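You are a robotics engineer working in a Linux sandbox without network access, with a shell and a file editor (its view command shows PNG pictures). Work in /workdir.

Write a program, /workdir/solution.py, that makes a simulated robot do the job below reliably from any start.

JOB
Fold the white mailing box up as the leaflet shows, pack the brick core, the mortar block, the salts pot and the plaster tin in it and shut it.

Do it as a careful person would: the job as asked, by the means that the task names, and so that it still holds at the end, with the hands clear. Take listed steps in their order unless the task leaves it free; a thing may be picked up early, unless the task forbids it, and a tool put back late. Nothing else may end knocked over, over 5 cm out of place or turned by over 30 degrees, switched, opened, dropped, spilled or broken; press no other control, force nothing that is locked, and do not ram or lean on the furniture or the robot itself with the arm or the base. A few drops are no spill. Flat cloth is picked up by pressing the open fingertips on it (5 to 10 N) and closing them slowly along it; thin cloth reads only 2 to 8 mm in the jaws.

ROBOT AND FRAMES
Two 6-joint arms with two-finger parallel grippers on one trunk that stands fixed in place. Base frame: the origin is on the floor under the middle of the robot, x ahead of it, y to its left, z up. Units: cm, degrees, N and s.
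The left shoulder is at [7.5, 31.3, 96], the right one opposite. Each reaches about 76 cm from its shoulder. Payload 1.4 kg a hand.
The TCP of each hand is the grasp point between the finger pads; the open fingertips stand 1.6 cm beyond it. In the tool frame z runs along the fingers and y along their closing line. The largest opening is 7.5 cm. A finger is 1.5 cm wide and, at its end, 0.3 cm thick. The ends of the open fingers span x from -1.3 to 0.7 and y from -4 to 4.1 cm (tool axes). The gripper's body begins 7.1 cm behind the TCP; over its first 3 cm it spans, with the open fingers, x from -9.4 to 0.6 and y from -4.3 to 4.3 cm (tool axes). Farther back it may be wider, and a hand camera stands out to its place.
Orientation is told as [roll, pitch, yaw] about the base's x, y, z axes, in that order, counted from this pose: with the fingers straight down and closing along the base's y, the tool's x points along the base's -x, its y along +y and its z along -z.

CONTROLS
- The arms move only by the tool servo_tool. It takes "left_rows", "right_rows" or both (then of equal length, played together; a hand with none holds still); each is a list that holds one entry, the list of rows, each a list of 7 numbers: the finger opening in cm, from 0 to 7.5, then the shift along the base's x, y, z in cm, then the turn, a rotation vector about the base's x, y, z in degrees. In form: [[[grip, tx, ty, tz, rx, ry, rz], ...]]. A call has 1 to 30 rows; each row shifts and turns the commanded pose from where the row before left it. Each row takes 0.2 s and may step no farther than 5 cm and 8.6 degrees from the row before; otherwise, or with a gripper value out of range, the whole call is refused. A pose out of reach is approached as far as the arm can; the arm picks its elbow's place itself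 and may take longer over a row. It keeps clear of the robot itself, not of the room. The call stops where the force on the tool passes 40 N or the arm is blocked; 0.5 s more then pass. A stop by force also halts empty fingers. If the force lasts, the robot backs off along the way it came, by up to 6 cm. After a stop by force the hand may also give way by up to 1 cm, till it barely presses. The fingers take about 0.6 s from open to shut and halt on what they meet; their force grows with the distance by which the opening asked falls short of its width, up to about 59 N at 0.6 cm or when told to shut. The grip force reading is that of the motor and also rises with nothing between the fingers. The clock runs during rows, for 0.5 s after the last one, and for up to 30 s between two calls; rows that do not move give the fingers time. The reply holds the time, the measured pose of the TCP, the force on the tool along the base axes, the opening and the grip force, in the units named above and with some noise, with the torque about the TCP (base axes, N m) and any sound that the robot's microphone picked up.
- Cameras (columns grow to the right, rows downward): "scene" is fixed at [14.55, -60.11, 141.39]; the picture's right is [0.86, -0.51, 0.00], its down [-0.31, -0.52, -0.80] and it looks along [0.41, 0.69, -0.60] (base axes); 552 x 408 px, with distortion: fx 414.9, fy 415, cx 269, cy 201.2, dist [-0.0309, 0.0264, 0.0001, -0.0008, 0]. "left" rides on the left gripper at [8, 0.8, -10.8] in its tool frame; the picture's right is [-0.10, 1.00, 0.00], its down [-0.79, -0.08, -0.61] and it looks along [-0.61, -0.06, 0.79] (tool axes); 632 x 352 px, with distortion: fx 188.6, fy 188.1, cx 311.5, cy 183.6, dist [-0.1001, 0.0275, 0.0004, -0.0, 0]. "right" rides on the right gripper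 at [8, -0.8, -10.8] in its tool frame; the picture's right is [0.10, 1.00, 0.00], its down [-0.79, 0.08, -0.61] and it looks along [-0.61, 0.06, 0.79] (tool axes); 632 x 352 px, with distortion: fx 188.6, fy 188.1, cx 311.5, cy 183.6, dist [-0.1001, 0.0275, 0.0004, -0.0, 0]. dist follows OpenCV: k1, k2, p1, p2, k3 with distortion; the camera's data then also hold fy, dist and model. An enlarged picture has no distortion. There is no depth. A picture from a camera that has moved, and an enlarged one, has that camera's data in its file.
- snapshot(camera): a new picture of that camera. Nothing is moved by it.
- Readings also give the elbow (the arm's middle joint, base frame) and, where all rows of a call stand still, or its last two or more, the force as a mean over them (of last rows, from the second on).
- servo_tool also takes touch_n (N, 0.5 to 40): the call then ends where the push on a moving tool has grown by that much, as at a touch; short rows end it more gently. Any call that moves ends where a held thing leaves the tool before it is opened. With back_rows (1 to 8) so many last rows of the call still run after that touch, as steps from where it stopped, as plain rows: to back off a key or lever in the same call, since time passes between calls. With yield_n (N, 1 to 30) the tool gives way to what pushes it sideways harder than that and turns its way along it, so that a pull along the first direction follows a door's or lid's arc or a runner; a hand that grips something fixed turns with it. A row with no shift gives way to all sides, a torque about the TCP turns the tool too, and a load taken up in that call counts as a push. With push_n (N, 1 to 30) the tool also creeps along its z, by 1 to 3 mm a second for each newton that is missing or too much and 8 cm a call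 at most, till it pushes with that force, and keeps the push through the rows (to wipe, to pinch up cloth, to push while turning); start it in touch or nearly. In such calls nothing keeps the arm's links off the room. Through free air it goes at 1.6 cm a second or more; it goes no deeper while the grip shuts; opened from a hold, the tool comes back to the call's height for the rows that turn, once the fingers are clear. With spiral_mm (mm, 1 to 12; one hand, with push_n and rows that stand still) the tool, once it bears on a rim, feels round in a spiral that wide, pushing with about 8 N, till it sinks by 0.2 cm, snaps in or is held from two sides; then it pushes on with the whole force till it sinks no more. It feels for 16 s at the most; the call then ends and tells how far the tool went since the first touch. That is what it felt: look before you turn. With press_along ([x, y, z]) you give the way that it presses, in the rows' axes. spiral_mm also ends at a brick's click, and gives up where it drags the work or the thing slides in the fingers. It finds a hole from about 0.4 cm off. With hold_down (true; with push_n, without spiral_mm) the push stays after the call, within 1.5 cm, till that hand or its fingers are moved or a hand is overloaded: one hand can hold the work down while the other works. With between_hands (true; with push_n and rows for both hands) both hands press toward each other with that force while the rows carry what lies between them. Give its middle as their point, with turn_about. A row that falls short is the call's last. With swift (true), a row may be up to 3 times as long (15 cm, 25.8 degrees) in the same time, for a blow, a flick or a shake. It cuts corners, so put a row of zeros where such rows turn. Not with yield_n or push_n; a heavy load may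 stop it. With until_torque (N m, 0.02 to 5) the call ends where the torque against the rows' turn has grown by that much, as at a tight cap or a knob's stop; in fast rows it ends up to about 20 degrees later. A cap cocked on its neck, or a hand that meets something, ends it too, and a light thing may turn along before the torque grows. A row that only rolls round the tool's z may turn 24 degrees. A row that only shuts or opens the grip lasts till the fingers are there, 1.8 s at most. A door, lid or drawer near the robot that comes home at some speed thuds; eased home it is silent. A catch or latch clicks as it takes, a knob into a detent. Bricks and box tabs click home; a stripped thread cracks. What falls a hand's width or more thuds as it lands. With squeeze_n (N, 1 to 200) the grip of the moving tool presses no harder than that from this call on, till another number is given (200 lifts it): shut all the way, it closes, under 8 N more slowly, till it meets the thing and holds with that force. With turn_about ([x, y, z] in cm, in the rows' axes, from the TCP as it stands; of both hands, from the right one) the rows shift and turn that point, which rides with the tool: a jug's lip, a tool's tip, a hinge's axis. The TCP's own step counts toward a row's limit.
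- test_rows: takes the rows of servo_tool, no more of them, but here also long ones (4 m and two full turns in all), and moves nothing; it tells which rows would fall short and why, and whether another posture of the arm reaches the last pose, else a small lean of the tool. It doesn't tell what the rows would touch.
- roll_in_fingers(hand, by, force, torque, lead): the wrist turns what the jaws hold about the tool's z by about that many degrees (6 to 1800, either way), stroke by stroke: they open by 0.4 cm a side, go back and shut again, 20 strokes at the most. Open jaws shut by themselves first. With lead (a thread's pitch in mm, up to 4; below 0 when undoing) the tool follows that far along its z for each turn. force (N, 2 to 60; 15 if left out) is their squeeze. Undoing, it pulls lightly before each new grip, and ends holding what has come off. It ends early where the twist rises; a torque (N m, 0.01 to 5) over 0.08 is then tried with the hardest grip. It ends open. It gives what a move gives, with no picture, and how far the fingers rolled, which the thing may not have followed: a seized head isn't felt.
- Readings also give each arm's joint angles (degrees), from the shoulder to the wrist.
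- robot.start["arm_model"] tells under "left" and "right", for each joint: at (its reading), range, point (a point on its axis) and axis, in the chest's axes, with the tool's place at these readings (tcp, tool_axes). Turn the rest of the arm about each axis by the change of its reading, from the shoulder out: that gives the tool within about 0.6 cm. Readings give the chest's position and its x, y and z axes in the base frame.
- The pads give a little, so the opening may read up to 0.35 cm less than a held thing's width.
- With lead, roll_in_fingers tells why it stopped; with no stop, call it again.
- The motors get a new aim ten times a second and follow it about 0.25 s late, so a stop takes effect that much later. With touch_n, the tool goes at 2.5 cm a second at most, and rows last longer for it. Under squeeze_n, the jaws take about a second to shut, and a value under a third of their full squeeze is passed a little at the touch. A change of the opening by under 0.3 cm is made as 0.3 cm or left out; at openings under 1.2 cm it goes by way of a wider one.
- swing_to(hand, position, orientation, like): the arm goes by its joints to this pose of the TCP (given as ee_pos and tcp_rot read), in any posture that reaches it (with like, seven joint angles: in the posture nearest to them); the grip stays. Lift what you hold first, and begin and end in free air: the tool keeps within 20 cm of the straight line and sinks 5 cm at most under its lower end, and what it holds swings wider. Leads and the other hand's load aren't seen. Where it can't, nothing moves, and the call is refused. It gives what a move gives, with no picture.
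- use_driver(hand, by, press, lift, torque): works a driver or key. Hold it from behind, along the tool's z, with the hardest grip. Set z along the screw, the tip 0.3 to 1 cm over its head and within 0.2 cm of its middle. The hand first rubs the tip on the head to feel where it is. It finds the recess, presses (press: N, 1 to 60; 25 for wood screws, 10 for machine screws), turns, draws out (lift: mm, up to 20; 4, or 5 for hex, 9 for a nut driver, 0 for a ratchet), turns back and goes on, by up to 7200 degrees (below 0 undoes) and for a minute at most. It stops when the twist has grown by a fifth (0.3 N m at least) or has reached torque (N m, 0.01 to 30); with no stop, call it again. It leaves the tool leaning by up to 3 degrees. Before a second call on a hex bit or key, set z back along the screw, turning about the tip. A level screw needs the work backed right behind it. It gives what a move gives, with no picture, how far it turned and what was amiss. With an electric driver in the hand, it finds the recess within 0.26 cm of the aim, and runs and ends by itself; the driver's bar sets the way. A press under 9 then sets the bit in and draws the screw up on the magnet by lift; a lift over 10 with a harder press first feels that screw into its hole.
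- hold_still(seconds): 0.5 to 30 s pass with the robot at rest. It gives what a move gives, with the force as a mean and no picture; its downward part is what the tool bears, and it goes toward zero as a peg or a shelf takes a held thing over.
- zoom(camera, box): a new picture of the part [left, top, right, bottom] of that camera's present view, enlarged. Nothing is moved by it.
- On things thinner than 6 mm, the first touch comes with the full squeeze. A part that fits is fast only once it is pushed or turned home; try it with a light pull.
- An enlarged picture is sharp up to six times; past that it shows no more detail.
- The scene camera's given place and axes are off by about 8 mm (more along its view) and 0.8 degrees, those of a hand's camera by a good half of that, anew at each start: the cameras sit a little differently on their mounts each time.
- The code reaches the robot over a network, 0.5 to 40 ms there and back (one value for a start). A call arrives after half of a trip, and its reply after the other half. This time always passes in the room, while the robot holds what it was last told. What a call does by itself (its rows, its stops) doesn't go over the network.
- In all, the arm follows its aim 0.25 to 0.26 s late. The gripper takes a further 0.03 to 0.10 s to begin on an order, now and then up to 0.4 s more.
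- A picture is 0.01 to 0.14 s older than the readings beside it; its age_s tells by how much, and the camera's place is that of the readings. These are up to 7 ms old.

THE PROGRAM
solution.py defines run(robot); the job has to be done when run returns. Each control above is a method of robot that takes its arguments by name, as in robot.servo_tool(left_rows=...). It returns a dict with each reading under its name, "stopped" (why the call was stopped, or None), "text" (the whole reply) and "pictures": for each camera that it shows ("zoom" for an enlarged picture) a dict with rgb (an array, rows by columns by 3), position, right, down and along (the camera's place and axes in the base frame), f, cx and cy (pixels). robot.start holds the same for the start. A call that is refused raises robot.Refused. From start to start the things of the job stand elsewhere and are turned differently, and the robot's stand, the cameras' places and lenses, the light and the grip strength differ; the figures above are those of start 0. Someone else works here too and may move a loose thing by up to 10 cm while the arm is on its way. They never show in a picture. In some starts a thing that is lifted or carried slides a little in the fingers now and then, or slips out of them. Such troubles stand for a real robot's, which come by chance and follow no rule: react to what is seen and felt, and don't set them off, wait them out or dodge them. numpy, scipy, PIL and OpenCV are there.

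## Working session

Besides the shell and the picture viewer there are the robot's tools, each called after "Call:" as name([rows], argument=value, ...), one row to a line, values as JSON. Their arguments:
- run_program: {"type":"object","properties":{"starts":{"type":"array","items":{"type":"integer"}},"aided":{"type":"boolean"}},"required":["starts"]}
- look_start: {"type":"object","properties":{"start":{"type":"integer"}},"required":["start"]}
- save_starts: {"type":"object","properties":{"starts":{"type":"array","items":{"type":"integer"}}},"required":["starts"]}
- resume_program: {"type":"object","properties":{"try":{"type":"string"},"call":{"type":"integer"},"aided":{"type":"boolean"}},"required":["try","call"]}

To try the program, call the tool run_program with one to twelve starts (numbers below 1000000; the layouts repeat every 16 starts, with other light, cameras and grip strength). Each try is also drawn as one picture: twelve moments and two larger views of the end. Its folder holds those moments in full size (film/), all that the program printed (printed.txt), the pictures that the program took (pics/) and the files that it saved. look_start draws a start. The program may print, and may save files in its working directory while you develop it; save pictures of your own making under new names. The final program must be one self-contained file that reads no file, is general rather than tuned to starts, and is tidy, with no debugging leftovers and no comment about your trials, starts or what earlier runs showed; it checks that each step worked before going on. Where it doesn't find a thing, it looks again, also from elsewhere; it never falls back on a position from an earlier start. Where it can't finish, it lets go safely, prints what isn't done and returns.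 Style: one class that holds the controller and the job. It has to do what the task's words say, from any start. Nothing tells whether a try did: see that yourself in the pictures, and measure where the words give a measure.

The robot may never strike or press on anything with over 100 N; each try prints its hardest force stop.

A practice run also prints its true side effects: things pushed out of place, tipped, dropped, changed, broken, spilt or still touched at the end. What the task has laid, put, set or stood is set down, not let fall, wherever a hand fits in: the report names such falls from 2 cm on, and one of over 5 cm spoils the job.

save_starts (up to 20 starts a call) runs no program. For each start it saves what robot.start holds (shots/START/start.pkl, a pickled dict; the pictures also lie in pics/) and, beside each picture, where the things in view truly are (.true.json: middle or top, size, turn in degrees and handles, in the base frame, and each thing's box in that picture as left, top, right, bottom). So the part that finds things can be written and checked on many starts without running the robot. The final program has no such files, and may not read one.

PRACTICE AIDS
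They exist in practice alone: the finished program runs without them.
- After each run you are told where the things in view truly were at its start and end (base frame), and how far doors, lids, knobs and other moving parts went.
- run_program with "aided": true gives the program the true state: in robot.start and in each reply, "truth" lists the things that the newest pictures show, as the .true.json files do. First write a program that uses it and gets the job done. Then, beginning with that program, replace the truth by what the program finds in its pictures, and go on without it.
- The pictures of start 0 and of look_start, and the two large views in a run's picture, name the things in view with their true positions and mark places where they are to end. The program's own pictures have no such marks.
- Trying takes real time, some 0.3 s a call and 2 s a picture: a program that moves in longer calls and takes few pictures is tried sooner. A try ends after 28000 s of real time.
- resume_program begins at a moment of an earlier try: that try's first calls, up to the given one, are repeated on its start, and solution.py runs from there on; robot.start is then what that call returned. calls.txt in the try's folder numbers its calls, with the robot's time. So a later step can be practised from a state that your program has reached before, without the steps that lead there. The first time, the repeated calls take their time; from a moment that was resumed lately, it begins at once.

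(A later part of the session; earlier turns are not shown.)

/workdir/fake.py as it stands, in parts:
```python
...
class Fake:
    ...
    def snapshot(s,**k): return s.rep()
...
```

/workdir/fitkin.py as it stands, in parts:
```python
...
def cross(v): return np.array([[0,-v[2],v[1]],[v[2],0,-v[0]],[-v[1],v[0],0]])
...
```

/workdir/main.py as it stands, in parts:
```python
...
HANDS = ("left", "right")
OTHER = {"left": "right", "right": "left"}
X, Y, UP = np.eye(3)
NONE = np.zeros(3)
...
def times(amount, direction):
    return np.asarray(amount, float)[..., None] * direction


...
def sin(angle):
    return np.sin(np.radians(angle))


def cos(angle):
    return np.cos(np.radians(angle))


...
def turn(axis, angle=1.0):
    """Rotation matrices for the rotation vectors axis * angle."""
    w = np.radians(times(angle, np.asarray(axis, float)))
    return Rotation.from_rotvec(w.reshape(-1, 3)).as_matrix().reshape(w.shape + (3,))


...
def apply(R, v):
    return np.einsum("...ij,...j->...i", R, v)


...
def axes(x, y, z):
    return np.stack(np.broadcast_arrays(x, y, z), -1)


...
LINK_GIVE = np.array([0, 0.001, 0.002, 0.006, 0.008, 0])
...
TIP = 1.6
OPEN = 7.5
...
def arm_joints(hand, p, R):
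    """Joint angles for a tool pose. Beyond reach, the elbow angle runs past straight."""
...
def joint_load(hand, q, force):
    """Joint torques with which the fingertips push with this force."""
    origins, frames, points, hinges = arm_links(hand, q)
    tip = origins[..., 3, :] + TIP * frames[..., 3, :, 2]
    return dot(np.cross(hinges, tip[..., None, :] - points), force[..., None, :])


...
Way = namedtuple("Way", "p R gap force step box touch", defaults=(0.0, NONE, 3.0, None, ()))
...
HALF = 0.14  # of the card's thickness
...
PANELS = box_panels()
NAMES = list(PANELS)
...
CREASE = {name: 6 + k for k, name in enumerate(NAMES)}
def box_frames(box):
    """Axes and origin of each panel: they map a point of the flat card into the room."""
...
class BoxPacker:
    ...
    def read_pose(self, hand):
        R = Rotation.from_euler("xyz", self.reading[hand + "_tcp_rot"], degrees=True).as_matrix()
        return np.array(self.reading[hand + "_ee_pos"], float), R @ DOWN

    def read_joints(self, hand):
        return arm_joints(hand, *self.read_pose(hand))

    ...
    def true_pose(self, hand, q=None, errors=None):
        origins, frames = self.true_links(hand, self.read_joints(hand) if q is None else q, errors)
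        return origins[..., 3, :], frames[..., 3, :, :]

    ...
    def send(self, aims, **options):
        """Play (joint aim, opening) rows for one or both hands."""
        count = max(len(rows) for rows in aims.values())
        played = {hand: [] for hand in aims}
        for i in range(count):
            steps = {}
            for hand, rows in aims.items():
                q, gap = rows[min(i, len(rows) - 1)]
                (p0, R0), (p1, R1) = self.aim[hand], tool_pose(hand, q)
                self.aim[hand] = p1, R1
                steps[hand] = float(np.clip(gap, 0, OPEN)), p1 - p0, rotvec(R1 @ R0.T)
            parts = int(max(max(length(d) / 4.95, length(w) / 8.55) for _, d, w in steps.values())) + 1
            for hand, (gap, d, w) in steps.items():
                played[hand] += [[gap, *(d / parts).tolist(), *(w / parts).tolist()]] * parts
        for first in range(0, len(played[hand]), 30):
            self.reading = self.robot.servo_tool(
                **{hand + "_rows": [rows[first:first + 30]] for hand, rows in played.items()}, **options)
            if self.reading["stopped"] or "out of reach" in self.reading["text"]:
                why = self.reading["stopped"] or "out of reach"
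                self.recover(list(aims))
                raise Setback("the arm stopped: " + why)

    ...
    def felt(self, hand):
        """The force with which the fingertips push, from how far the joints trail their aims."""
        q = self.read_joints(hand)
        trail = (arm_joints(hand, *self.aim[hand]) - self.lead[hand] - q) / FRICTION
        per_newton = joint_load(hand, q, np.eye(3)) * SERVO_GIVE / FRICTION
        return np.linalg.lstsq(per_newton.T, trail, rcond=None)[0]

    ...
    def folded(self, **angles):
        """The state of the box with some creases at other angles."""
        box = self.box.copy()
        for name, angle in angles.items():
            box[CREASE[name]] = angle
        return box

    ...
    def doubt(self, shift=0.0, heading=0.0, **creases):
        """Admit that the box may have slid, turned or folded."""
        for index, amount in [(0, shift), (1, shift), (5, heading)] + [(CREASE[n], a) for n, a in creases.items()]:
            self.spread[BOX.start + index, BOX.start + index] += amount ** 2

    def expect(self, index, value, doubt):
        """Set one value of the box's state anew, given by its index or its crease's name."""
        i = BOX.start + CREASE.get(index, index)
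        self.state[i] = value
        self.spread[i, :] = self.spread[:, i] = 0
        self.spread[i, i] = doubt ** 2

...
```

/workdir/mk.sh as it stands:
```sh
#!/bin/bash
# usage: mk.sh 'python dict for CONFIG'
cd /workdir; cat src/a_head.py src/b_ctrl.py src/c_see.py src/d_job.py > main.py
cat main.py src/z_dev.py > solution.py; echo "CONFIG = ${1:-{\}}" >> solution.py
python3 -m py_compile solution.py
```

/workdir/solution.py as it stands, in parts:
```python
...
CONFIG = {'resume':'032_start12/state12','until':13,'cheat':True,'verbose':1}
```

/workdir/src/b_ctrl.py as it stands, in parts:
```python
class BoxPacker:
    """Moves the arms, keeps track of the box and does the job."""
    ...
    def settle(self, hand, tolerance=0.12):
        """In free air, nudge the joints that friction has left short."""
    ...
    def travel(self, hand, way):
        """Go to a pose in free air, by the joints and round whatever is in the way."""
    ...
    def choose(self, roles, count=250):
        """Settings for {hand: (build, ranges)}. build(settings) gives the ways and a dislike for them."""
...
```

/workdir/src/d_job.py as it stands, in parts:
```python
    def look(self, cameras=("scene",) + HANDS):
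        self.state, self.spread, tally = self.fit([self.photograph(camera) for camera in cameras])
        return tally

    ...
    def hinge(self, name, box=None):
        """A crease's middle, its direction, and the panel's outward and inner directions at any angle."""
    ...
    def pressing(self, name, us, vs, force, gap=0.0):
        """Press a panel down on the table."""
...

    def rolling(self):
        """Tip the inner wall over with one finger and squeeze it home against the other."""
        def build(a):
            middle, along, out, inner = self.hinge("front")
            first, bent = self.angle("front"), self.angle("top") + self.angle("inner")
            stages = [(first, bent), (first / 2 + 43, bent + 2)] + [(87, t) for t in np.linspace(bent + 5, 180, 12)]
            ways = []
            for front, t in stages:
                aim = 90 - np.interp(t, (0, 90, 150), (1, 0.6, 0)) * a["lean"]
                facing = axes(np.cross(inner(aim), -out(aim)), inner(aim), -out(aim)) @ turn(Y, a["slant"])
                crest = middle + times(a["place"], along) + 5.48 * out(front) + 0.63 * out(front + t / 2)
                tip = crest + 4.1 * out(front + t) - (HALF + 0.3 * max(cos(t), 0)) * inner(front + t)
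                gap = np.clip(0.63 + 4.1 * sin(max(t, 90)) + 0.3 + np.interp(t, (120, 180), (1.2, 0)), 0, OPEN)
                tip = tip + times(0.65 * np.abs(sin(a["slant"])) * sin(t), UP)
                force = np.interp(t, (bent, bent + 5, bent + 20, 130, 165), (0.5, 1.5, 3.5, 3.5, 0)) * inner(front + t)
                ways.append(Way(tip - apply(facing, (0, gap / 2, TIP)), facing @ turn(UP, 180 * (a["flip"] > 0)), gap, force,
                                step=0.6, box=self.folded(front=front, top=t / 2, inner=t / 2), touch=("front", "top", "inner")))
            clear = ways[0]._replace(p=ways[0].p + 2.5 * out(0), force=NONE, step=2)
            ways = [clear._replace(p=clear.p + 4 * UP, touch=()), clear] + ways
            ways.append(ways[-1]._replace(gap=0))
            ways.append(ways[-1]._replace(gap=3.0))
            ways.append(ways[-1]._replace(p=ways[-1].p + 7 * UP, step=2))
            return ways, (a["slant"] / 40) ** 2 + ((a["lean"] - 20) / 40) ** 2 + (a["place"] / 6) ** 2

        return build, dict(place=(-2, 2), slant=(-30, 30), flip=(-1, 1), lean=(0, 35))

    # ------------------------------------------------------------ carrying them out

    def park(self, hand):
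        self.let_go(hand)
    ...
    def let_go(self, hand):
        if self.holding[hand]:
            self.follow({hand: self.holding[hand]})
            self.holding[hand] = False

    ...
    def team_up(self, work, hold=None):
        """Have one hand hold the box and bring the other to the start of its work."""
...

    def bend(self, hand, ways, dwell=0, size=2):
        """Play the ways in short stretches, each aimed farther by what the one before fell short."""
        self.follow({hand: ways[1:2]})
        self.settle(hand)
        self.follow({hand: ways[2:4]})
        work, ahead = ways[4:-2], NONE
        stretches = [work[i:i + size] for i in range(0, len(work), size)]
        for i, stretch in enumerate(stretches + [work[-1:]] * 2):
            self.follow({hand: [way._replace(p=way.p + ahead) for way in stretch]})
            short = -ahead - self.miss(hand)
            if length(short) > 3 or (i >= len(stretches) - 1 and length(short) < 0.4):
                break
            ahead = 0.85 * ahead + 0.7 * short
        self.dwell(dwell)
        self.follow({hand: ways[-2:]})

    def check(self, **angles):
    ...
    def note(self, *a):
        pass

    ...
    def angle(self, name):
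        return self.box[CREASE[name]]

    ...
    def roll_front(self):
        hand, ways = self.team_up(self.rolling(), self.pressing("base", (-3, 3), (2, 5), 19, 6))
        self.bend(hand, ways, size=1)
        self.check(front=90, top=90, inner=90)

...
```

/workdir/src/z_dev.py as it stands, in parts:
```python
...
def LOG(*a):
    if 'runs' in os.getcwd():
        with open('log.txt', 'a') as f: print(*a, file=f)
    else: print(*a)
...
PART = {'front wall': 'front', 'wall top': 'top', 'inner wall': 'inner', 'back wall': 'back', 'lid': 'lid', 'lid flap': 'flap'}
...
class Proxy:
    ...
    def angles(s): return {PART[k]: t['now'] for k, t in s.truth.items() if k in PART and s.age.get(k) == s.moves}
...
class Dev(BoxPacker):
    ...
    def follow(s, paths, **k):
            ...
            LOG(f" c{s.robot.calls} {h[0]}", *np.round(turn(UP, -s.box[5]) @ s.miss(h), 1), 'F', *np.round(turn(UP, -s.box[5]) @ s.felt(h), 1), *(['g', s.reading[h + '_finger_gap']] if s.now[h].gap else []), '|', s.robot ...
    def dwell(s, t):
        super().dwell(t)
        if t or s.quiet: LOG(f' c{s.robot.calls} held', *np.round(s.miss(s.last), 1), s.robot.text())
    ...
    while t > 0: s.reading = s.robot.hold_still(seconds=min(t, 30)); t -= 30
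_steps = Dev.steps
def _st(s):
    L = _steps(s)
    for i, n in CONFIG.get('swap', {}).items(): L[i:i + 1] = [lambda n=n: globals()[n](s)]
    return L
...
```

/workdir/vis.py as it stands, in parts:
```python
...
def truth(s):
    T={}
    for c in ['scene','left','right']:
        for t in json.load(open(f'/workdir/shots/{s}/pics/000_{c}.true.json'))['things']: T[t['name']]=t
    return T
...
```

```bash
cd /workdir && ls runs | tail -15 && ls runs/033_start12 && cat runs/033_start12/log.txt && cat mont.py && cat vis.py | head -50
```

```text
019_start12
020_start12
021_start12
022_start12
023_start12
024_start12
025_start12
026_start12
027_start12
028_start12
029_start12
030_start12
031_start12
032_start12
033_start12
calls.txt
film
film.png
log.txt
pics
printed.txt
solution.py
== 12 roll_front call 338
 c339 l | front=74 inner=22 be-=86 fe-=91 s-=81 be+=91 fe+=89 s+=80 top=48 at=45.3,-0.5,24/0
  plan right 2.3 {right:{place:1.1 slant:-10.7 flip:-0.9 lean:30.5} left:{u:-2.7 v:4.5 heading:-32.9 lean:-27.6 tip:0.0}}
 c342 look 115/179 45.5 -0.2 24.3 front=55 inner=14 top=30 at=45.1,-0.6,23/0 | OFF front=73(55) top=48(30) inner=22(14)
 c343 l -0.4 0.1 0.3 F 1.2 -1.5 -22.5 g 6.08 | 
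 c348 r 0.7 0.0 1.0 F -1.4 -0.1 0.1 g 6.24 | 
 c351 r -0.0 0.4 -0.3 F -0.5 -0.2 1.4 g 6.24 | front=72
 c352 r -0.1 0.2 -0.4 F -0.1 0.5 -0.3 g 6.24 | front=87 top=35
 c353 r -0.1 0.5 -0.4 F -0.4 0.4 -0.6 g 6.24 | front=91 inner=17 fe-=96 fe+=96 top=39
 c354 r -0.1 0.5 -0.1 F 0.0 0.3 -2.6 g 6.24 | inner=19 top=44
 c355 r -0.1 0.6 0.3 F 0.1 -0.3 -4.7 g 6.26 | inner=28 fe-=98 fe+=98
 c356 r -0.1 0.7 0.6 F 0.1 -1.2 -6.2 g 6.26 | inner=47 top=40
 c357 r -0.2 0.8 1.2 F 0.5 -2.0 -8.0 g 5.97 | inner=58 fe-=96 fe+=96 top=38
 c358 r -0.1 0.8 1.8 F 1.2 -2.4 -9.6 g 5.7 | inner=72 fe-=94 fe+=94 s+=82 top=35
 c359 r -0.1 0.9 2.5 F 1.8 -3.1 -11.5 g 4.94 | inner=84 s-=83
 c360 r -0.2 1.3 3.2 F 2.4 -3.3 -11.8 g 4.02 | inner=91
   ## stopped in row 3 (right hand): the held thing left the tool; the commanded pose is now the measured one
   ## stopped stopped in row 3 (right hand): the held thing left the tool; the commanded pose is now the measured one
, in follow
    self.send(aims, **options)
    ~~~~~~~~~^^^^^^^^^^^^^^^^^
  File "solution.py", line 408, in send
    raise Setback("the arm stopped: " + why)
<run_path>.Setback: the arm stopped: stopped in row 3 (right hand): the held thing left the tool; the commanded pose is now the measured one

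== end call 363 front=56 inner=53 be-=85 fe-=89 s-=81 be+=91 fe+=89 s+=80 top=30 at=44.8,-0.3,22/0
import sys,numpy as np
from PIL import Image, ImageDraw
def mont(files,out,cols=3,scale=1.0,label=True):
    ims=[Image.open(f).convert('RGB') for f in files]
    ims=[i.resize((int(i.width*scale),int(i.height*scale)),Image.LANCZOS) for i in ims]
    W=max(i.width for i in ims);H=max(i.height for i in ims)
    rows=(len(ims)+cols-1)//cols
    m=Image.new('RGB',(W*min(cols,len(ims)),H*rows))
    for j,i in enumerate(ims):
        if label: ImageDraw.Draw(i).text((2,2),files[j].split('/')[-1],fill=(255,255,0))
        m.paste(i,(j%cols*W,j//cols*H))
    m.save(out)
if __name__=='__main__':
    mont(sys.argv[4:],sys.argv[1],int(sys.argv[2]),float(sys.argv[3]))
import numpy as np, cv2, pickle, json
def project(p,X):
    d=np.asarray(X,float)-p['position']; z=d@np.asarray(p['along']); x=d@np.asarray(p['right'])/z; y=d@np.asarray(p['down'])/z
    if 'dist' in p:
        k1,k2,p1,p2,k3=p['dist']; r2=x*x+y*y; s=1+k1*r2+k2*r2*r2+k3*r2**3
        x,y=x*s+2*p1*x*y+p2*(r2+2*x*x), y*s+p1*(r2+2*y*y)+2*p2*x*y
    uv=np.stack([p['cx']+p['f']*x,p['cy']+p.get('fy',p['f'])*y],-1)
    uv[z<=0]=-1e4
    return uv
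def top(p,x0,x1,y0,y1,s,z=74.0):
    xs=np.arange(x1,x0,-1/s); ys=np.arange(y1,y0,-1/s)
    X=np.stack([xs[:,None]+0*ys[None],0*xs[:,None]+ys[None],np.full((len(xs),len(ys)),z)],-1)
    uv=project(p,X).astype(np.float32)
    return cv2.remap(p['rgb'],uv[...,0],uv[...,1],cv2.INTER_LINEAR)
def truth(s):
    T={}
    for c in ['scene','left','right']:
        for t in json.load(open(f'/workdir/shots/{s}/pics/000_{c}.true.json'))['things']: T[t['name']]=t
    return T
def start(s): return pickle.load(open(f'/workdir/shots/{s}/start.pkl','rb'))
def loadpic(f):
    from PIL import Image
    p=json.load(open(f+'.json'))
    for k in('position','right','down','along','dist'):
        if k in p: p[k]=np.array(p[k],float)
    p['rgb']=np.array(Image.open(f+'.png').convert('RGB')); return p
def plane(p,O,ea,eb,a0,a1,b0,b1,s,grid=2,gam=1):
    A=np.arange(a0,a1,1/s);B=np.arange(b0,b1,1/s)
    X=O+A[None,:,None]*ea+B[:,None,None]*eb
    uv=project(p,X).astype(np.float32)
    im=cv2.remap(p['rgb'],uv[...,0],uv[...,1],cv2.INTER_LINEAR)
    im=(255*(im/255.)**gam).astype(np.uint8)
    if grid:
      for a in range(int(a0),int(a1)):
        if a%grid==0: cv2.line(im,(int((a-a0)*s),0),(int((a-a0)*s),4000),(0,255,0) if a else (255,0,0),1); cv2.putText(im,str(a),(int((a-a0)*s),12),0,.4,(255,255,0))
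      for b in range(int(b0),int(b1)):
        if b%grid==0: cv2.line(im,(0,int((b-b0)*s)),(4000,int((b-b0)*s)),(0,255,0) if b else (255,0,0),1); cv2.putText(im,str(b),(0,int((b-b0)*s)),0,.4,(255,255,0))
    return im
```

View /workdir/start0/pics/000_scene.png

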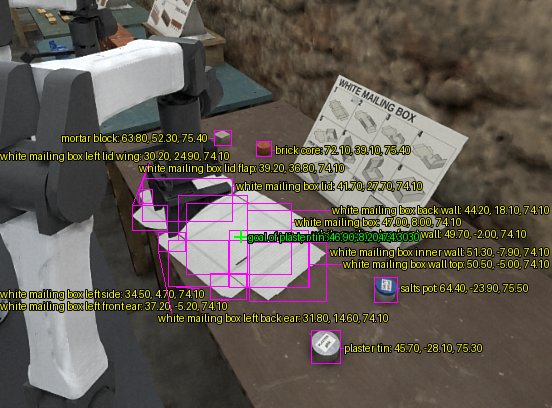

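```bash
cd /workdir && python3 - <<'E'
import re
s=open('src/z_dev.py').read()
s=s.replace("    def dwell(s, t):\n", '''    def send(s, aims, **k):
        try: return super().send(aims, **k)
        finally: s.record()
    def record(s):
        box = s.box.copy()
        for k, t in s.robot.truth.items():
            if k in PART: box[CREASE[PART[k]]] = t['now']
        rec = dict(call=s.robot.calls, box=box, truth=dict(s.robot.truth), hands={})
        for h in HANDS:
            q = s.read_joints(h); F = s.felt(h)
            rec['hands'][h] = (*s.true_pose(h, q - LINK_GIVE * joint_load(h, q, F)), s.reading[h + '_finger_gap'], F, s.now[h].p, s.now[h].R, s.now[h].gap)
        if 'runs' in os.getcwd():
            with open('rec.pkl', 'ab') as f: pickle.dump(rec, f)
    def dwell(s, t):
''')
open('src/z_dev.py','w').write(s)
E
cat > sec.py <<'E'
"""sec.py run view(u|v|z) a0 a1 b0 b1 calls... : wireframe sections from rec.pkl -> /tmp/sec.png"""
import sys,pickle,numpy as np,cv2
import main as M
run,view=sys.argv[1:3]; a0,a1,b0,b1=map(float,sys.argv[3:7]); calls=[]
for c in sys.argv[7:]:
    if '-' in c: x,y,*st=map(int,c.split('-')); calls+=list(range(x,y+1,*st))
    else: calls.append(int(c))
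recs={}
with open(f'runs/{run}/rec.pkl','rb') as f:
    try:
        while 1: r=pickle.load(f); recs[r['call']]=r
    except EOFError: pass
calls=[c for c in calls if c in recs]
cols=min(len(calls),4 if len(calls)!=6 else 3); S=min(1200/cols/(a1-a0),30)
def finger(gap,j):
    prof=[(1.6,-.65,.3),(0,-2.1,.5),(-2,-3.9,1),(-4,-6.2,1.8),(-6,-9.6,2.5)]
    rings=[np.array([(.65,j*gap/2,z),(h,j*gap/2,z),(h,j*(gap/2+t),z),(.65,j*(gap/2+t),z)]) for z,h,t in prof]
    return [np.vstack([r,r[:1]]) for r in rings[:1]+rings[-1:]]+[np.array([r[i] for r in rings]) for i in range(4)]
tiles=[]
for c in calls:
    r=recs[c]; box=r['box']; R0=M.turn(M.UP,box[5]); o=box[:3]
    im=np.full((int((b1-b0)*S),int((a1-a0)*S),3),255,np.uint8)
    def px(P):
        L=(np.asarray(P)-o)@R0; A,B={'u':(L[...,1],L[...,2]),'v':(L[...,0],L[...,2]),'z':(L[...,1],L[...,0])}[view]
        return np.int32(np.stack([(A-a0)*S,(b1-B)*S],-1)*16)
    for g in range(-40,40):
        col=(205,)*3 if g%5==0 else (238,)*3
        cv2.line(im,(int((g-a0)*S),0),(int((g-a0)*S),2000),col); cv2.line(im,(0,int((b1-g)*S)),(2000,int((b1-g)*S)),col)
    F=M.box_frames(box)
    for k in M.CARD:
        n=M.NAMES[k]; P=np.array([(*p,0) for p in M.PANELS[n].outline])@F[0][k].T+F[1][k]
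        col=(0,150,0) if 'ear' in n else (190,120,0) if 'wing' in n else (150,150,150) if 'side' in n else (0,0,0)
        cv2.polylines(im,[px(P)],True,col,1,cv2.LINE_AA,4)
    for h,(p,R,gap,Fo,wp,wR,wg) in r['hands'].items():
        for j in(1,-1):
            for L in finger(gap,j): cv2.polylines(im,[px(L@R.T+p)],False,(0,0,220) if h=='right' else (220,0,0),1,cv2.LINE_AA,4)
            cv2.circle(im,tuple(map(int,px(wp+wR@(0,j*wg/2,1.6)))),40,(200,0,200),-1,cv2.LINE_AA,4)
        t=p+1.6*R[:,2]; cv2.line(im,tuple(map(int,px(t))),tuple(map(int,px(t+Fo*.25))),(0,160,255),2,cv2.LINE_AA,4)
    cv2.putText(im,str(c),(3,14),0,.5,(0,0,0)); im[:,-1]=0; im[-1]=0
    tiles.append(im)
while len(tiles)%cols: tiles.append(tiles[0]*0+255)
cv2.imwrite('/tmp/sec.png',np.vstack([np.hstack(tiles[i:i+cols]) for i in range(0,len(tiles),cols)]))
E
python3 - <<'E'
s=open('/workdir/src/d_job.py').read()
a=s.index("    def rolling(self):"); b=s.index("    # ------------------------------------------------------------ carrying them out")
s=s[:a]+'''    def rolling(self):
        """Tip the inner wall over with one finger and squeeze it home against the other."""
        def build(a):
            middle, along, out, inner = self.hinge("front")
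            first, bent = self.angle("front"), self.angle("top") + self.angle("inner")
            stages = [(first, bent), (first / 2 + 43, bent + 2)] + [(87, t) for t in np.linspace(bent + 5, 130, 8)]
            stages += [(88, 134), (89, 145), (90, 160), (90, 180)]
            ways = []
            for front, t in stages:
                aim = 90 - np.interp(t, (0, 90, 130), (1, 0.6, 0)) * a["lean"]
                facing = axes(np.cross(inner(aim), -out(aim)), inner(aim), -out(aim)) @ turn(Y, a["slant"])
                crest = middle + times(a["place"], along) + 5.48 * out(front) + 0.63 * out(front + 0.4 * t)
                tip = crest + 4.1 * out(front + t) - (HALF + 0.3 * max(cos(t), 0)) * inner(front + t)
                gap = OPEN if t <= 130 else 0.9 + 4.1 * sin(t) + 0.8 * (t < 140)
                tip = tip + times(0.65 * np.abs(sin(a["slant"])) * sin(t), UP)
                force = np.interp(t, (bent, bent + 5, bent + 20, 130, 165), (0.5, 1.5, 3.5, 4.5, 2))
                force = force * inner(min(front + t, 190))
                ways.append(Way(tip - apply(facing, (0, gap / 2, TIP)), facing @ turn(UP, 180 * (a["flip"] > 0)), gap, force,
                                step=0.6, box=self.folded(front=front, top=t / 2, inner=t / 2), touch=("front", "top", "inner")))
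            clear = ways[0]._replace(p=ways[0].p + 2.5 * out(0), force=NONE, step=2)
            ways = [clear._replace(p=clear.p + 4 * UP, touch=()), clear] + ways
            ways.append(ways[-1]._replace(gap=0))
            ways.append(ways[-1]._replace(gap=3.0, force=NONE))
            ways.append(ways[-1]._replace(p=ways[-1].p + 7 * UP, step=2))
            return ways, (a["slant"] / 40) ** 2 + ((a["lean"] - 20) / 40) ** 2 + (a["place"] / 6) ** 2

        return build, dict(place=(-2, 2), slant=(-30, 30), flip=(-1, 1), lean=(0, 35))

'''+s[b:]
open('/workdir/src/d_job.py','w').write(s)
s=open('/workdir/src/b_ctrl.py').read()
s=s.replace('''            if self.reading["stopped"] or "out of reach" in self.reading["text"]:
''','''            if "left the tool" in (self.reading["stopped"] or ""):
                for hand in aims:
                    self.aim[hand] = self.read_pose(hand)
                return self.send({hand: rows[-1:] for hand, rows in aims.items()}, **options)
            if self.reading["stopped"] or "out of reach" in self.reading["text"]:
''')
open('/workdir/src/b_ctrl.py','w').write(s)
s=open('/workdir/src/z_dev.py').read()
s=s.replace("_steps = Dev.steps\n",'''def exp3(s):
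    s.robot.snapshot(camera='scene')
    for n, v in s.robot.angles().items(): s.expect(n, v, 1)
    s.roll_front()
_steps = Dev.steps
''')
open('/workdir/src/z_dev.py','w').write(s)
E
./mk.sh "{'resume':'032_start12/state12','until':13,'cheat':True,'verbose':1,'swap':{12:'exp3'}}"; ls runs/032_start12; tail -5 runs/032_start12/log.txt
```

```text
calls.txt
film
film.png
log.txt
pics
printed.txt
solution.py
state12.pkl
 c333 r 0.4 2.5 4.8 F 9.6 -2.2 -20.8 g 0.92 | inner=29 s-=79 top=51
 c334 r 0.8 2.4 4.7 F 8.7 -2.2 -19.3 | s+=80 top=53
 c335 r 0.8 0.5 0.6 F -0.8 -1.0 -0.5 g 2.94 | front=74 inner=22 fe-=91 s-=81 fe+=89 top=48
 c338 look 353/433 45.7 -0.2 24.5  | OFF top=87(48) inner=90(22)
== end call 338 front=74 inner=22 be-=86 fe-=91 s-=81 be+=91 fe+=89 s+=80 top=48 at=45.3,-0.5,24/0
```

Call:
resume_program(try="032_start12", call=338, aided=true)

```text
start 12: the program ran to its end; ended at 607 s after 35 calls; force stops 0; side effects: none; picture: runs/034_start12/film.png
truly, at the start (base frame, cm): white mailing box middle [44.7, -0.7, 74.1], turned 23.0 degrees; brick core middle [41.2, 47.7, 75.4], turned -167.0 degrees; white mailing box inside top [44.7, -0.5, 74.3], turned 23.0 degrees; mortar block middle [61.8, 45.7, 75.4], turned 29.0 degrees; salts pot middle [58.8, -26.2, 75.5], turned 160.0 degrees; plaster tin middle [33.2, -27.1, 75.3], turned -158.0 degrees; white mailing box left side middle [32.8, -5.7, 74.1], turned to 0.0 degrees (shut 90.0, open 0.0); white mailing box left front ear middle [36.8, -15.1, 74.1], turned to -0.0 degrees (shut 90.0, open 0.0); white mailing box left back ear middle [28.9, 3.8, 74.1], turned to 0.0 degrees (shut 90.0, open 0.0); white mailing box front wall middle [48.8, -10.3, 74.1], turned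 to -0.0 degrees (shut 90.0, open 0.0); white mailing box wall top middle [50.0, -13.1, 74.1], turned to -0.0 degrees (shut 90.0, open 0.0); white mailing box left lid wing middle [25.9, 13.8, 74.1], turned to 0.0 degrees (shut 90.0, open 0.0); white mailing box lid middle [36.9, 18.1, 74.1], turned to 0.0 degrees (shut 90.0, open 0.0); white mailing box inner wall middle [51.1, -15.9, 74.1], turned to -0.0 degrees (shut 90.0, open 0.0); white mailing box lid flap middle [33.2, 26.8, 74.1], turned to 0.0 degrees (shut 90.0, open 0.0); white mailing box back wall middle [40.7, 9.0, 74.1], turned to -0.0 degrees (shut 90.0, open 0.0)
truly, at the end (base frame, cm): white mailing box middle [44.9, -1.7, 74.2], turned 23.0 degrees; brick core middle [41.2, 47.7, 75.4], turned -167.0 degrees; white mailing box inside top [44.8, -1.6, 74.3], turned 23.0 degrees; mortar block middle [61.8, 45.7, 75.4], turned 29.0 degrees; salts pot middle [58.8, -26.2, 75.5], turned 160.0 degrees; plaster tin middle [33.2, -27.1, 75.3], turned -158.0 degrees; white mailing box inner wall middle [48.1, -9.4, 80.5], turned to 69.3 degrees (shut 90.0, open 0.0); white mailing box back wall middle [40.9, 7.9, 74.2], turned to -0.1 degrees (shut 90.0, open 0.0); white mailing box wall top middle [49.1, -11.7, 79.0], turned to 30.4 degrees (shut 90.0, open 0.0); white mailing box right back ear middle [49.2, 8.0, 77.4], turned to 90.7 degrees (shut 90.0, open 0.0); white mailing box left back ear middle [34.9, 2.3, 77.3], turned to 85.1 degrees (shut 90.0, open 0.0); white mailing box front wall middle [48.5, -10.2, 76.4], turned to 55.6 degrees (shut 90.0, open 0.0); white mailing box right front ear middle [54.9, -5.6, 77.4], turned to 87.5 degrees (shut 90.0, open 0.0); white mailing box left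 front ear middle [40.7, -11.5, 77.3], turned to 88.2 degrees (shut 90.0, open 0.0); white mailing box right side middle [54.7, 2.4, 76.9], turned to 80.0 degrees (shut 90.0, open 0.0); white mailing box left side middle [35.1, -5.8, 76.9], turned to 80.6 degrees (shut 90.0, open 0.0)
truly, parts that move: white mailing box left side turns from 90 (shut) to 0 (open) degrees: 0 at the start, 0 to 87.6 on the way, 80.6 at the end; white mailing box left front ear turns from 90 (shut) to 0 (open) degrees: -0 at the start, -0 to 98 on the way, 88.2 at the end; white mailing box left back ear turns from 90 (shut) to 0 (open) degrees: 0 at the start, 0 to 85.6 on the way, 85.1 at the end; white mailing box front wall turns from 90 (shut) to 0 (open) degrees: -0 at the start, -0 to 91.5 on the way, 55.6 at the end; white mailing box wall top turns from 90 (shut) to 0 (open) degrees: -0 at the start, -0 to 57.5 on the way, 30.4 at the end; white mailing box left lid wing turns from 90 (shut) to 0 (open) degrees: 0 at the start, 0 to 0 on the way, 0 at the end; white mailing box lid turns from 90 (shut) to 0 (open) degrees: 0 at the start, 0 to 0 on the way, -0 at the end; white mailing box inner wall turns from 90 (shut) to 0 (open) degrees: -0 at the start, -0 to 124.1 on the way, 69.3 at the end
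```

```bash
cd /workdir && cat runs/034_start12/log.txt
```

```text
== 12 <lambda> call 338
 c340 l | front=74 inner=22 be-=86 fe-=91 s-=81 be+=91 fe+=89 s+=80 top=48 at=45.3,-0.5,24/0
  plan right 2.4 {right:{place:0.5 slant:-28.9 flip:-0.6 lean:20.5} left:{u:-0.7 v:4.9 heading:47.4 lean:3.9 tip:0.0}}
 c343 look 142/280 45.6 -0.1 24.4 front=55 inner=14 top=30 at=45.1,-0.6,23/0 | OFF front=74(55) top=48(30) inner=22(14)
 c344 l 0.2 -0.2 0.4 F 0.6 -0.8 -20.9 g 6.05 | 
 c353 r -0.1 0.2 -0.2 F -0.4 0.4 0.1 g 7.45 | front=72
 c354 r -0.1 0.2 -0.2 F -1.0 0.4 0.8 g 7.45 | front=87 top=35
 c355 r -0.2 0.3 -0.2 F -0.9 0.8 -1.0 g 7.45 | front=89 inner=17 fe+=93 top=40
 c356 r -0.3 0.5 -0.3 F -0.3 0.3 -2.8 g 7.45 | inner=24 fe-=94 top=45
 c357 r -0.4 0.7 0.1 F 0.5 -0.4 -4.7 g 7.45 | front=92 inner=28 fe-=98 fe+=98
 c358 r -0.4 0.8 0.4 F 0.8 -1.3 -6.1 g 7.45 | inner=42 top=43
 c359 r -0.3 0.9 0.8 F 2.0 -2.0 -8.3 g 7.45 | inner=57 fe-=96 fe+=96 top=39
 c360 r -0.3 1.0 1.2 F 3.1 -2.2 -10.6 g 7.45 | inner=79 fe-=94 fe+=94 s+=82 top=31
 c361 r -0.2 1.3 1.8 F 4.3 -2.7 -13.2 g 7.45 | inner=86
   ## stopped in row 4 (right hand): the held thing left the tool; the commanded pose is now the measured one
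   ## stopped stopped in row 4 (right hand): the held thing left the tool; the commanded pose is now the measured one
 c363 r 0.2 1.2 -0.1 F -0.8 -2.2 -3.4 g 4.51 | front=88 inner=98 fe-=89 s-=84 fe+=89 s+=84 top=35 at=45.3,-1.3,24/0
 c364 r -0.2 0.1 -0.9 F -1.4 -0.0 -0.8 g 3.86 | inner=111 top=31 at=44.9,-2.1,24/0
 c365 r -1.0 -0.5 -1.3 F -0.9 0.9 0.9 g 3.32 | front=90 inner=117 at=44.5,-2.4,23/1
 c366 r -1.5 -0.9 -1.7 F -0.7 1.3 2.4 g 2.62 | s-=86 s+=86 top=40 at=44.6,-2.4,24/1
 c367 r -1.9 -1.4 -1.8 F 0.7 2.0 0.7 | back=2 inner=124 top=55 at=44.6,-2.1,23/2
 c368 r -2.2 -1.7 -1.9 F 0.7 2.2 1.3 | inner=122 s-=88 s+=88 top=57 at=44.7,-2.0,23/2
 c369 r -2.1 -1.9 -1.9 F 0.9 2.3 1.3 | at=44.8,-1.9,23/2
 c370 r | back=0 front=56 inner=69 s-=81 s+=80 top=30 at=44.9,-1.7,23/0
 c370 rest 
 c373 look 324/550 45.2 -1.3 23.4  | OFF front=97(56) top=90(30) inner=90(69)
== end call 373 front=56 inner=69 be-=85 fe-=88 s-=81 be+=91 fe+=88 s+=80 top=30 at=44.9,-1.7,23/0
```

```bash
cd /workdir && python3 sec.py 034_start12 u -14 2 -1 13 356 358 359 360 361 363 365 369
```

```text
(no output)
```

View /tmp/sec.png

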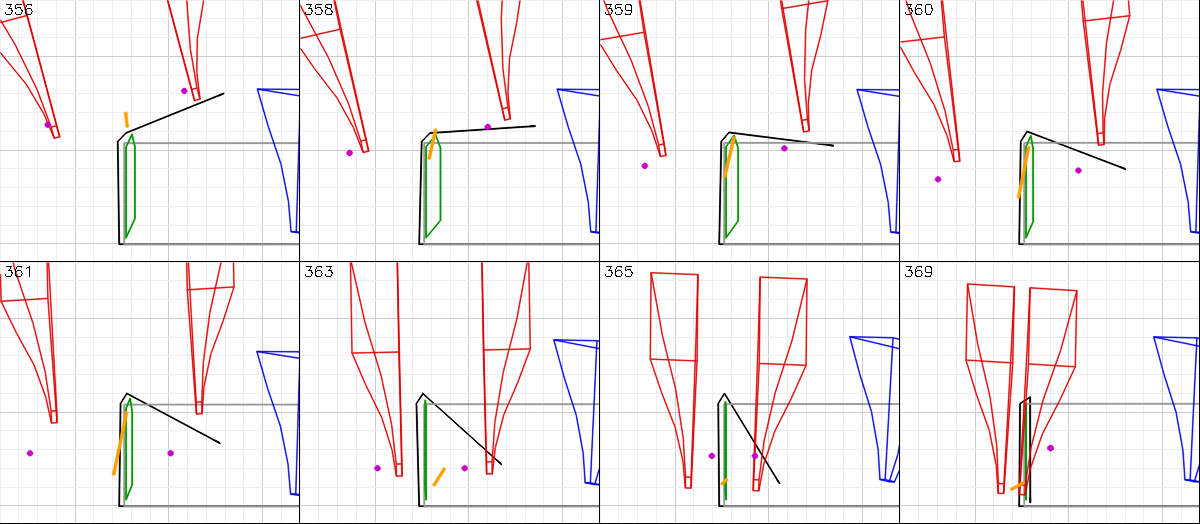

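```bash
cd /workdir
python3 - <<'E'
s=open('/workdir/src/b_ctrl.py').read()
s=s.replace('''                for hand in aims:
                    self.aim[hand] = self.read_pose(hand)
                return self.send({hand: rows[-1:] for hand, rows in aims.items()}, **options)
''','''                meant = {hand: [(arm_joints(hand, *self.aim[hand]), self.now[hand].gap)] for hand in HANDS}
                self.aim = {hand: self.read_pose(hand) for hand in HANDS}
                return self.send(meant, **options)
''')
open('/workdir/src/b_ctrl.py','w').write(s)
s=open('/workdir/src/d_job.py').read()
a=s.index("    def rolling(self):"); b=s.index("    # ------------------------------------------------------------ carrying them out")
s=s[:a]+'''    def rolling(self):
        """Tip the inner wall over with one finger and squeeze it home against the other."""
        def build(a):
            middle, along, out, inner = self.hinge("front")
            first, bent = self.angle("front"), self.angle("top") + self.angle("inner")
            stages = [(first, bent), (first / 2 + 43, bent + 2)] + [(87, t) for t in np.linspace(bent + 5, 112, 7)]
            stages += [(88, 120), (89, 130), (90, 145), (90, 160), (90, 180)]
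            ways = []
            for front, t in stages:
                aim = 90 - np.interp(t, (0, 90, 120, 160), (1, 0.7, 0.6, 0)) * a["lean"]
                facing = axes(np.cross(inner(aim), -out(aim)), inner(aim), -out(aim)) @ turn(Y, a["slant"])
                crest = middle + times(a["place"], along) + 5.48 * out(front) + 0.63 * out(front + 0.3 * t)
                tip = crest + 3.6 * out(front + t) - (HALF + 0.3 * max(cos(t), 0)) * inner(front + t)
                gap = OPEN if t < 115 else 0.7 + 3.6 * sin(t) + 0.5 * (t < 125)
                tip = tip + times(0.65 * np.abs(sin(a["slant"])) * sin(t), UP)
                force = np.interp(t, (bent, bent + 5, 75, 115, 130, 160), (0.5, 1.5, 5, 12, 12, 3))
                force = force * inner(min(front + t, 185))
                ways.append(Way(tip - apply(facing, (0, gap / 2, TIP)), facing @ turn(UP, 180 * (a["flip"] > 0)), gap, force,
                                step=0.6, box=self.folded(front=front, top=t / 2, inner=t / 2), touch=("front", "top", "inner")))
            clear = ways[0]._replace(p=ways[0].p + 2.5 * out(0), force=NONE, step=2)
            ways = [clear._replace(p=clear.p + 4 * UP, touch=()), clear] + ways
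            ways.append(ways[-1]._replace(gap=3.0, force=NONE))
            ways.append(ways[-1]._replace(p=ways[-1].p + 7 * UP, step=2))
            return ways, (a["slant"] / 50) ** 2 + ((a["lean"] - 25) / 40) ** 2 + (a["place"] / 10) ** 2

        return build, dict(place=(-5, 5), slant=(-35, 35), flip=(-1, 1), lean=(10, 35))

    def cresting(self, force):
        """Press on the crest of the double wall, with the fingertips' long edge across it."""
        def build(a):
            middle, along, out, inner = self.hinge("front")
            across = times(np.where(a["flip"] > 0, 1, -1), out(0))
            R = axes(across, np.cross(-UP, across), -UP) @ turn(X, a["tip"]) @ turn(Y, a["lean"])
            p = middle + times(a["place"], along) + 5.9 * UP - 0.45 * out(0) - apply(R, (-0.4, 0, TIP))
            box = self.folded(front=90, top=90, inner=90)
            return [Way(p + 5 * UP, R, box=box), Way(p + 1.2 * UP, R, step=2, box=box, touch=NAMES),
                    Way(p, R, 0, -force * UP, step=0.5, box=box, touch=NAMES)], (a["tip"] / 50) ** 2

        return build, dict(place=(-8.5, 8.5), flip=(-1, 1), tip=(-35, 35), lean=(0, 15))

'''+s[b:]
open('/workdir/src/d_job.py','w').write(s)
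s=open('/workdir/src/z_dev.py').read()
a=s.index("def exp3(s):"); b=s.index("_steps = Dev.steps\n")
s=s[:a]+'''def sync(s):
    s.robot.snapshot(camera='scene')
    for n, v in s.robot.angles().items(): s.expect(n, v, 1)
def exp3(s):
    for h in HANDS: s.let_go(h)
    sync(s)
    roll, crest = s.rolling(), s.cresting(30)
    cost, st, B = min((s.choose({h: roll, OTHER[h]: crest}, 500) + (h,) for h in HANDS), key=lambda o: o[0]); A = OTHER[B]
    LOG('plan', cost, B); s.note(st)
    s.team = A, B, st
    hand, ways = s.team_up((roll[0], {k: (v, v) for k, v in st[B].items()}), s.pressing("base", (-4, 4), (2, 5), 19, 6))
    assert hand == B
    s.quiet = False
    BoxPacker.bend(s, B, ways + ways[-1:] * 0, size=1, leave=False)
    s.follow({B: [ways[-3]._replace(gap=0, force=NONE)]}); s.holding[B] = ways[-2:]; s.pinch = ways[-3]
def exp4(s):
    A, B, st = s.team
    s.let_go(A); s.doubt(0.5, 1); sync(s); s.look()
    ways = s.cresting(30)[0](st[A])[0]
    s.travel(A, ways[0]); s.look((A,)); ways = s.cresting(30)[0](st[A])[0]
    s.follow({A: ways[1:2]}); s.settle(A)
    s.follow({A: [ways[2]._replace(force=-8 * UP)]}); s.follow({A: [ways[2]._replace(force=-20 * UP)]}); s.follow({A: ways[2:]})
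    s.dwell(2)
    for g in (1.3, 0.9, 2.2, 1.2, 0.8, 3, 1.5, 0.8, 0):
        s.follow({B: [s.pinch._replace(gap=g, force=-4 * UP, step=1)] * 2})
    s.dwell(2)
    s.follow({B: s.holding[B]}); s.follow({A: ways[1::-1]}); s.look()
'''+s[b:]
s=s.replace("    for i, n in CONFIG.get('swap', {}).items(): L[i:i + 1]","    for i, n in sorted(CONFIG.get('swap', {}).items()): L[i:i + 1]")
open('/workdir/src/z_dev.py','w').write(s)
s=open('/workdir/src/d_job.py').read()
s=s.replace("def bend(self, hand, ways, dwell=0, size=2):","def bend(self, hand, ways, dwell=0, size=2, leave=True):")
s=s.replace('''            ahead = 0.85 * ahead + 0.7 * short
        self.dwell(dwell)
        self.follow({hand: ways[-2:]})''','''            ahead = 0.85 * ahead + 0.7 * short
        self.dwell(dwell)
        if leave:
            self.follow({hand: ways[-2:]})''')
open('/workdir/src/d_job.py','w').write(s)
E
./mk.sh "{'resume':'032_start12/state12','until':14,'cheat':True,'verbose':1,'swap':{12:'exp3',13:'exp4'}}"
```

```text
(no output)
```

Call:
resume_program(try="032_start12", call=338, aided=true)

```text
start 12: the program ran to its end; ended at 617 s after 36 calls; force stops 0; side effects: lab box front is still touched; lab box inner is still touched; picture: runs/035_start12/film.png
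truly, at the start (base frame, cm): white mailing box middle [44.7, -0.7, 74.1], turned 23.0 degrees; brick core middle [41.2, 47.7, 75.4], turned -167.0 degrees; white mailing box inside top [44.7, -0.5, 74.3], turned 23.0 degrees; mortar block middle [61.8, 45.7, 75.4], turned 29.0 degrees; salts pot middle [58.8, -26.2, 75.5], turned 160.0 degrees; plaster tin middle [33.2, -27.1, 75.3], turned -158.0 degrees; white mailing box left side middle [32.8, -5.7, 74.1], turned to 0.0 degrees (shut 90.0, open 0.0); white mailing box left front ear middle [36.8, -15.1, 74.1], turned to -0.0 degrees (shut 90.0, open 0.0); white mailing box left back ear middle [28.9, 3.8, 74.1], turned to 0.0 degrees (shut 90.0, open 0.0); white mailing box front wall middle [48.8, -10.3, 74.1], turned to -0.0 degrees (shut 90.0, open 0.0); white mailing box wall top middle [50.0, -13.1, 74.1], turned to -0.0 degrees (shut 90.0, open 0.0); white mailing box left lid wing middle [25.9, 13.8, 74.1], turned to 0.0 degrees (shut 90.0, open 0.0); white mailing box lid middle [36.9, 18.1, 74.1], turned to 0.0 degrees (shut 90.0, open 0.0); white mailing box inner wall middle [51.1, -15.9, 74.1], turned to -0.0 degrees (shut 90.0, open 0.0); white mailing box lid flap middle [33.2, 26.8, 74.1], turned to 0.0 degrees (shut 90.0, open 0.0); white mailing box back wall middle [40.7, 9.0, 74.1], turned to -0.0 degrees (shut 90.0, open 0.0)
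truly, at the end (base frame, cm): white mailing box middle [45.2, -0.5, 74.2], turned 23.0 degrees; brick core middle [41.2, 47.7, 75.4], turned -167.0 degrees; white mailing box inside top [45.1, -0.4, 74.3], turned 23.0 degrees; mortar block middle [61.8, 45.7, 75.4], turned 29.0 degrees; salts pot middle [58.8, -26.2, 75.5], turned 160.0 degrees; plaster tin middle [33.2, -27.1, 75.3], turned -158.0 degrees; white mailing box wall top middle [48.1, -7.2, 79.8], turned to 59.0 degrees (shut 90.0, open 0.0); white mailing box inner wall middle [48.0, -7.0, 77.3], turned to 120.4 degrees (shut 90.0, open 0.0); white mailing box front wall middle [48.2, -7.5, 76.9], turned to 90.5 degrees (shut 90.0, open 0.0); white mailing box left front ear middle [41.4, -10.2, 77.0], turned to 90.0 degrees (shut 90.0, open 0.0); white mailing box right front ear middle [54.8, -4.3, 77.0], turned to 90.0 degrees (shut 90.0, open 0.0); white mailing box left side middle [35.8, -4.6, 76.9], turned to 87.9 degrees (shut 90.0, open 0.0); white mailing box right side middle [54.6, 3.5, 76.9], turned to 87.9 degrees (shut 90.0, open 0.0); white mailing box left back ear middle [35.5, 3.5, 77.0], turned to 85.5 degrees (shut 90.0, open 0.0); white mailing box right back ear middle [49.0, 9.0, 77.0], turned to 91.2 degrees (shut 90.0, open 0.0); white mailing box back wall middle [41.1, 9.0, 74.2], turned to -0.0 degrees (shut 90.0, open 0.0)
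truly, parts that move: white mailing box left side turns from 90 (shut) to 0 (open) degrees: 0 at the start, 0 to 87.9 on the way, 87.9 at the end; white mailing box left front ear turns from 90 (shut) to 0 (open) degrees: -0 at the start, -0 to 97 on the way, 90 at the end; white mailing box left back ear turns from 90 (shut) to 0 (open) degrees: 0 at the start, 0 to 85.6 on the way, 85.5 at the end; white mailing box front wall turns from 90 (shut) to 0 (open) degrees: -0 at the start, -0 to 91.3 on the way, 90.5 at the end; white mailing box wall top turns from 90 (shut) to 0 (open) degrees: -0 at the start, -0 to 59 on the way, 59 at the end; white mailing box left lid wing turns from 90 (shut) to 0 (open) degrees: 0 at the start, 0 to 0 on the way, 0 at the end; white mailing box lid turns from 90 (shut) to 0 (open) degrees: 0 at the start, 0 to 0 on the way, -0 at the end; white mailing box inner wall turns from 90 (shut) to 0 (open) degrees: -0 at the start, -0 to 122.2 on the way, 120.4 at the end
```

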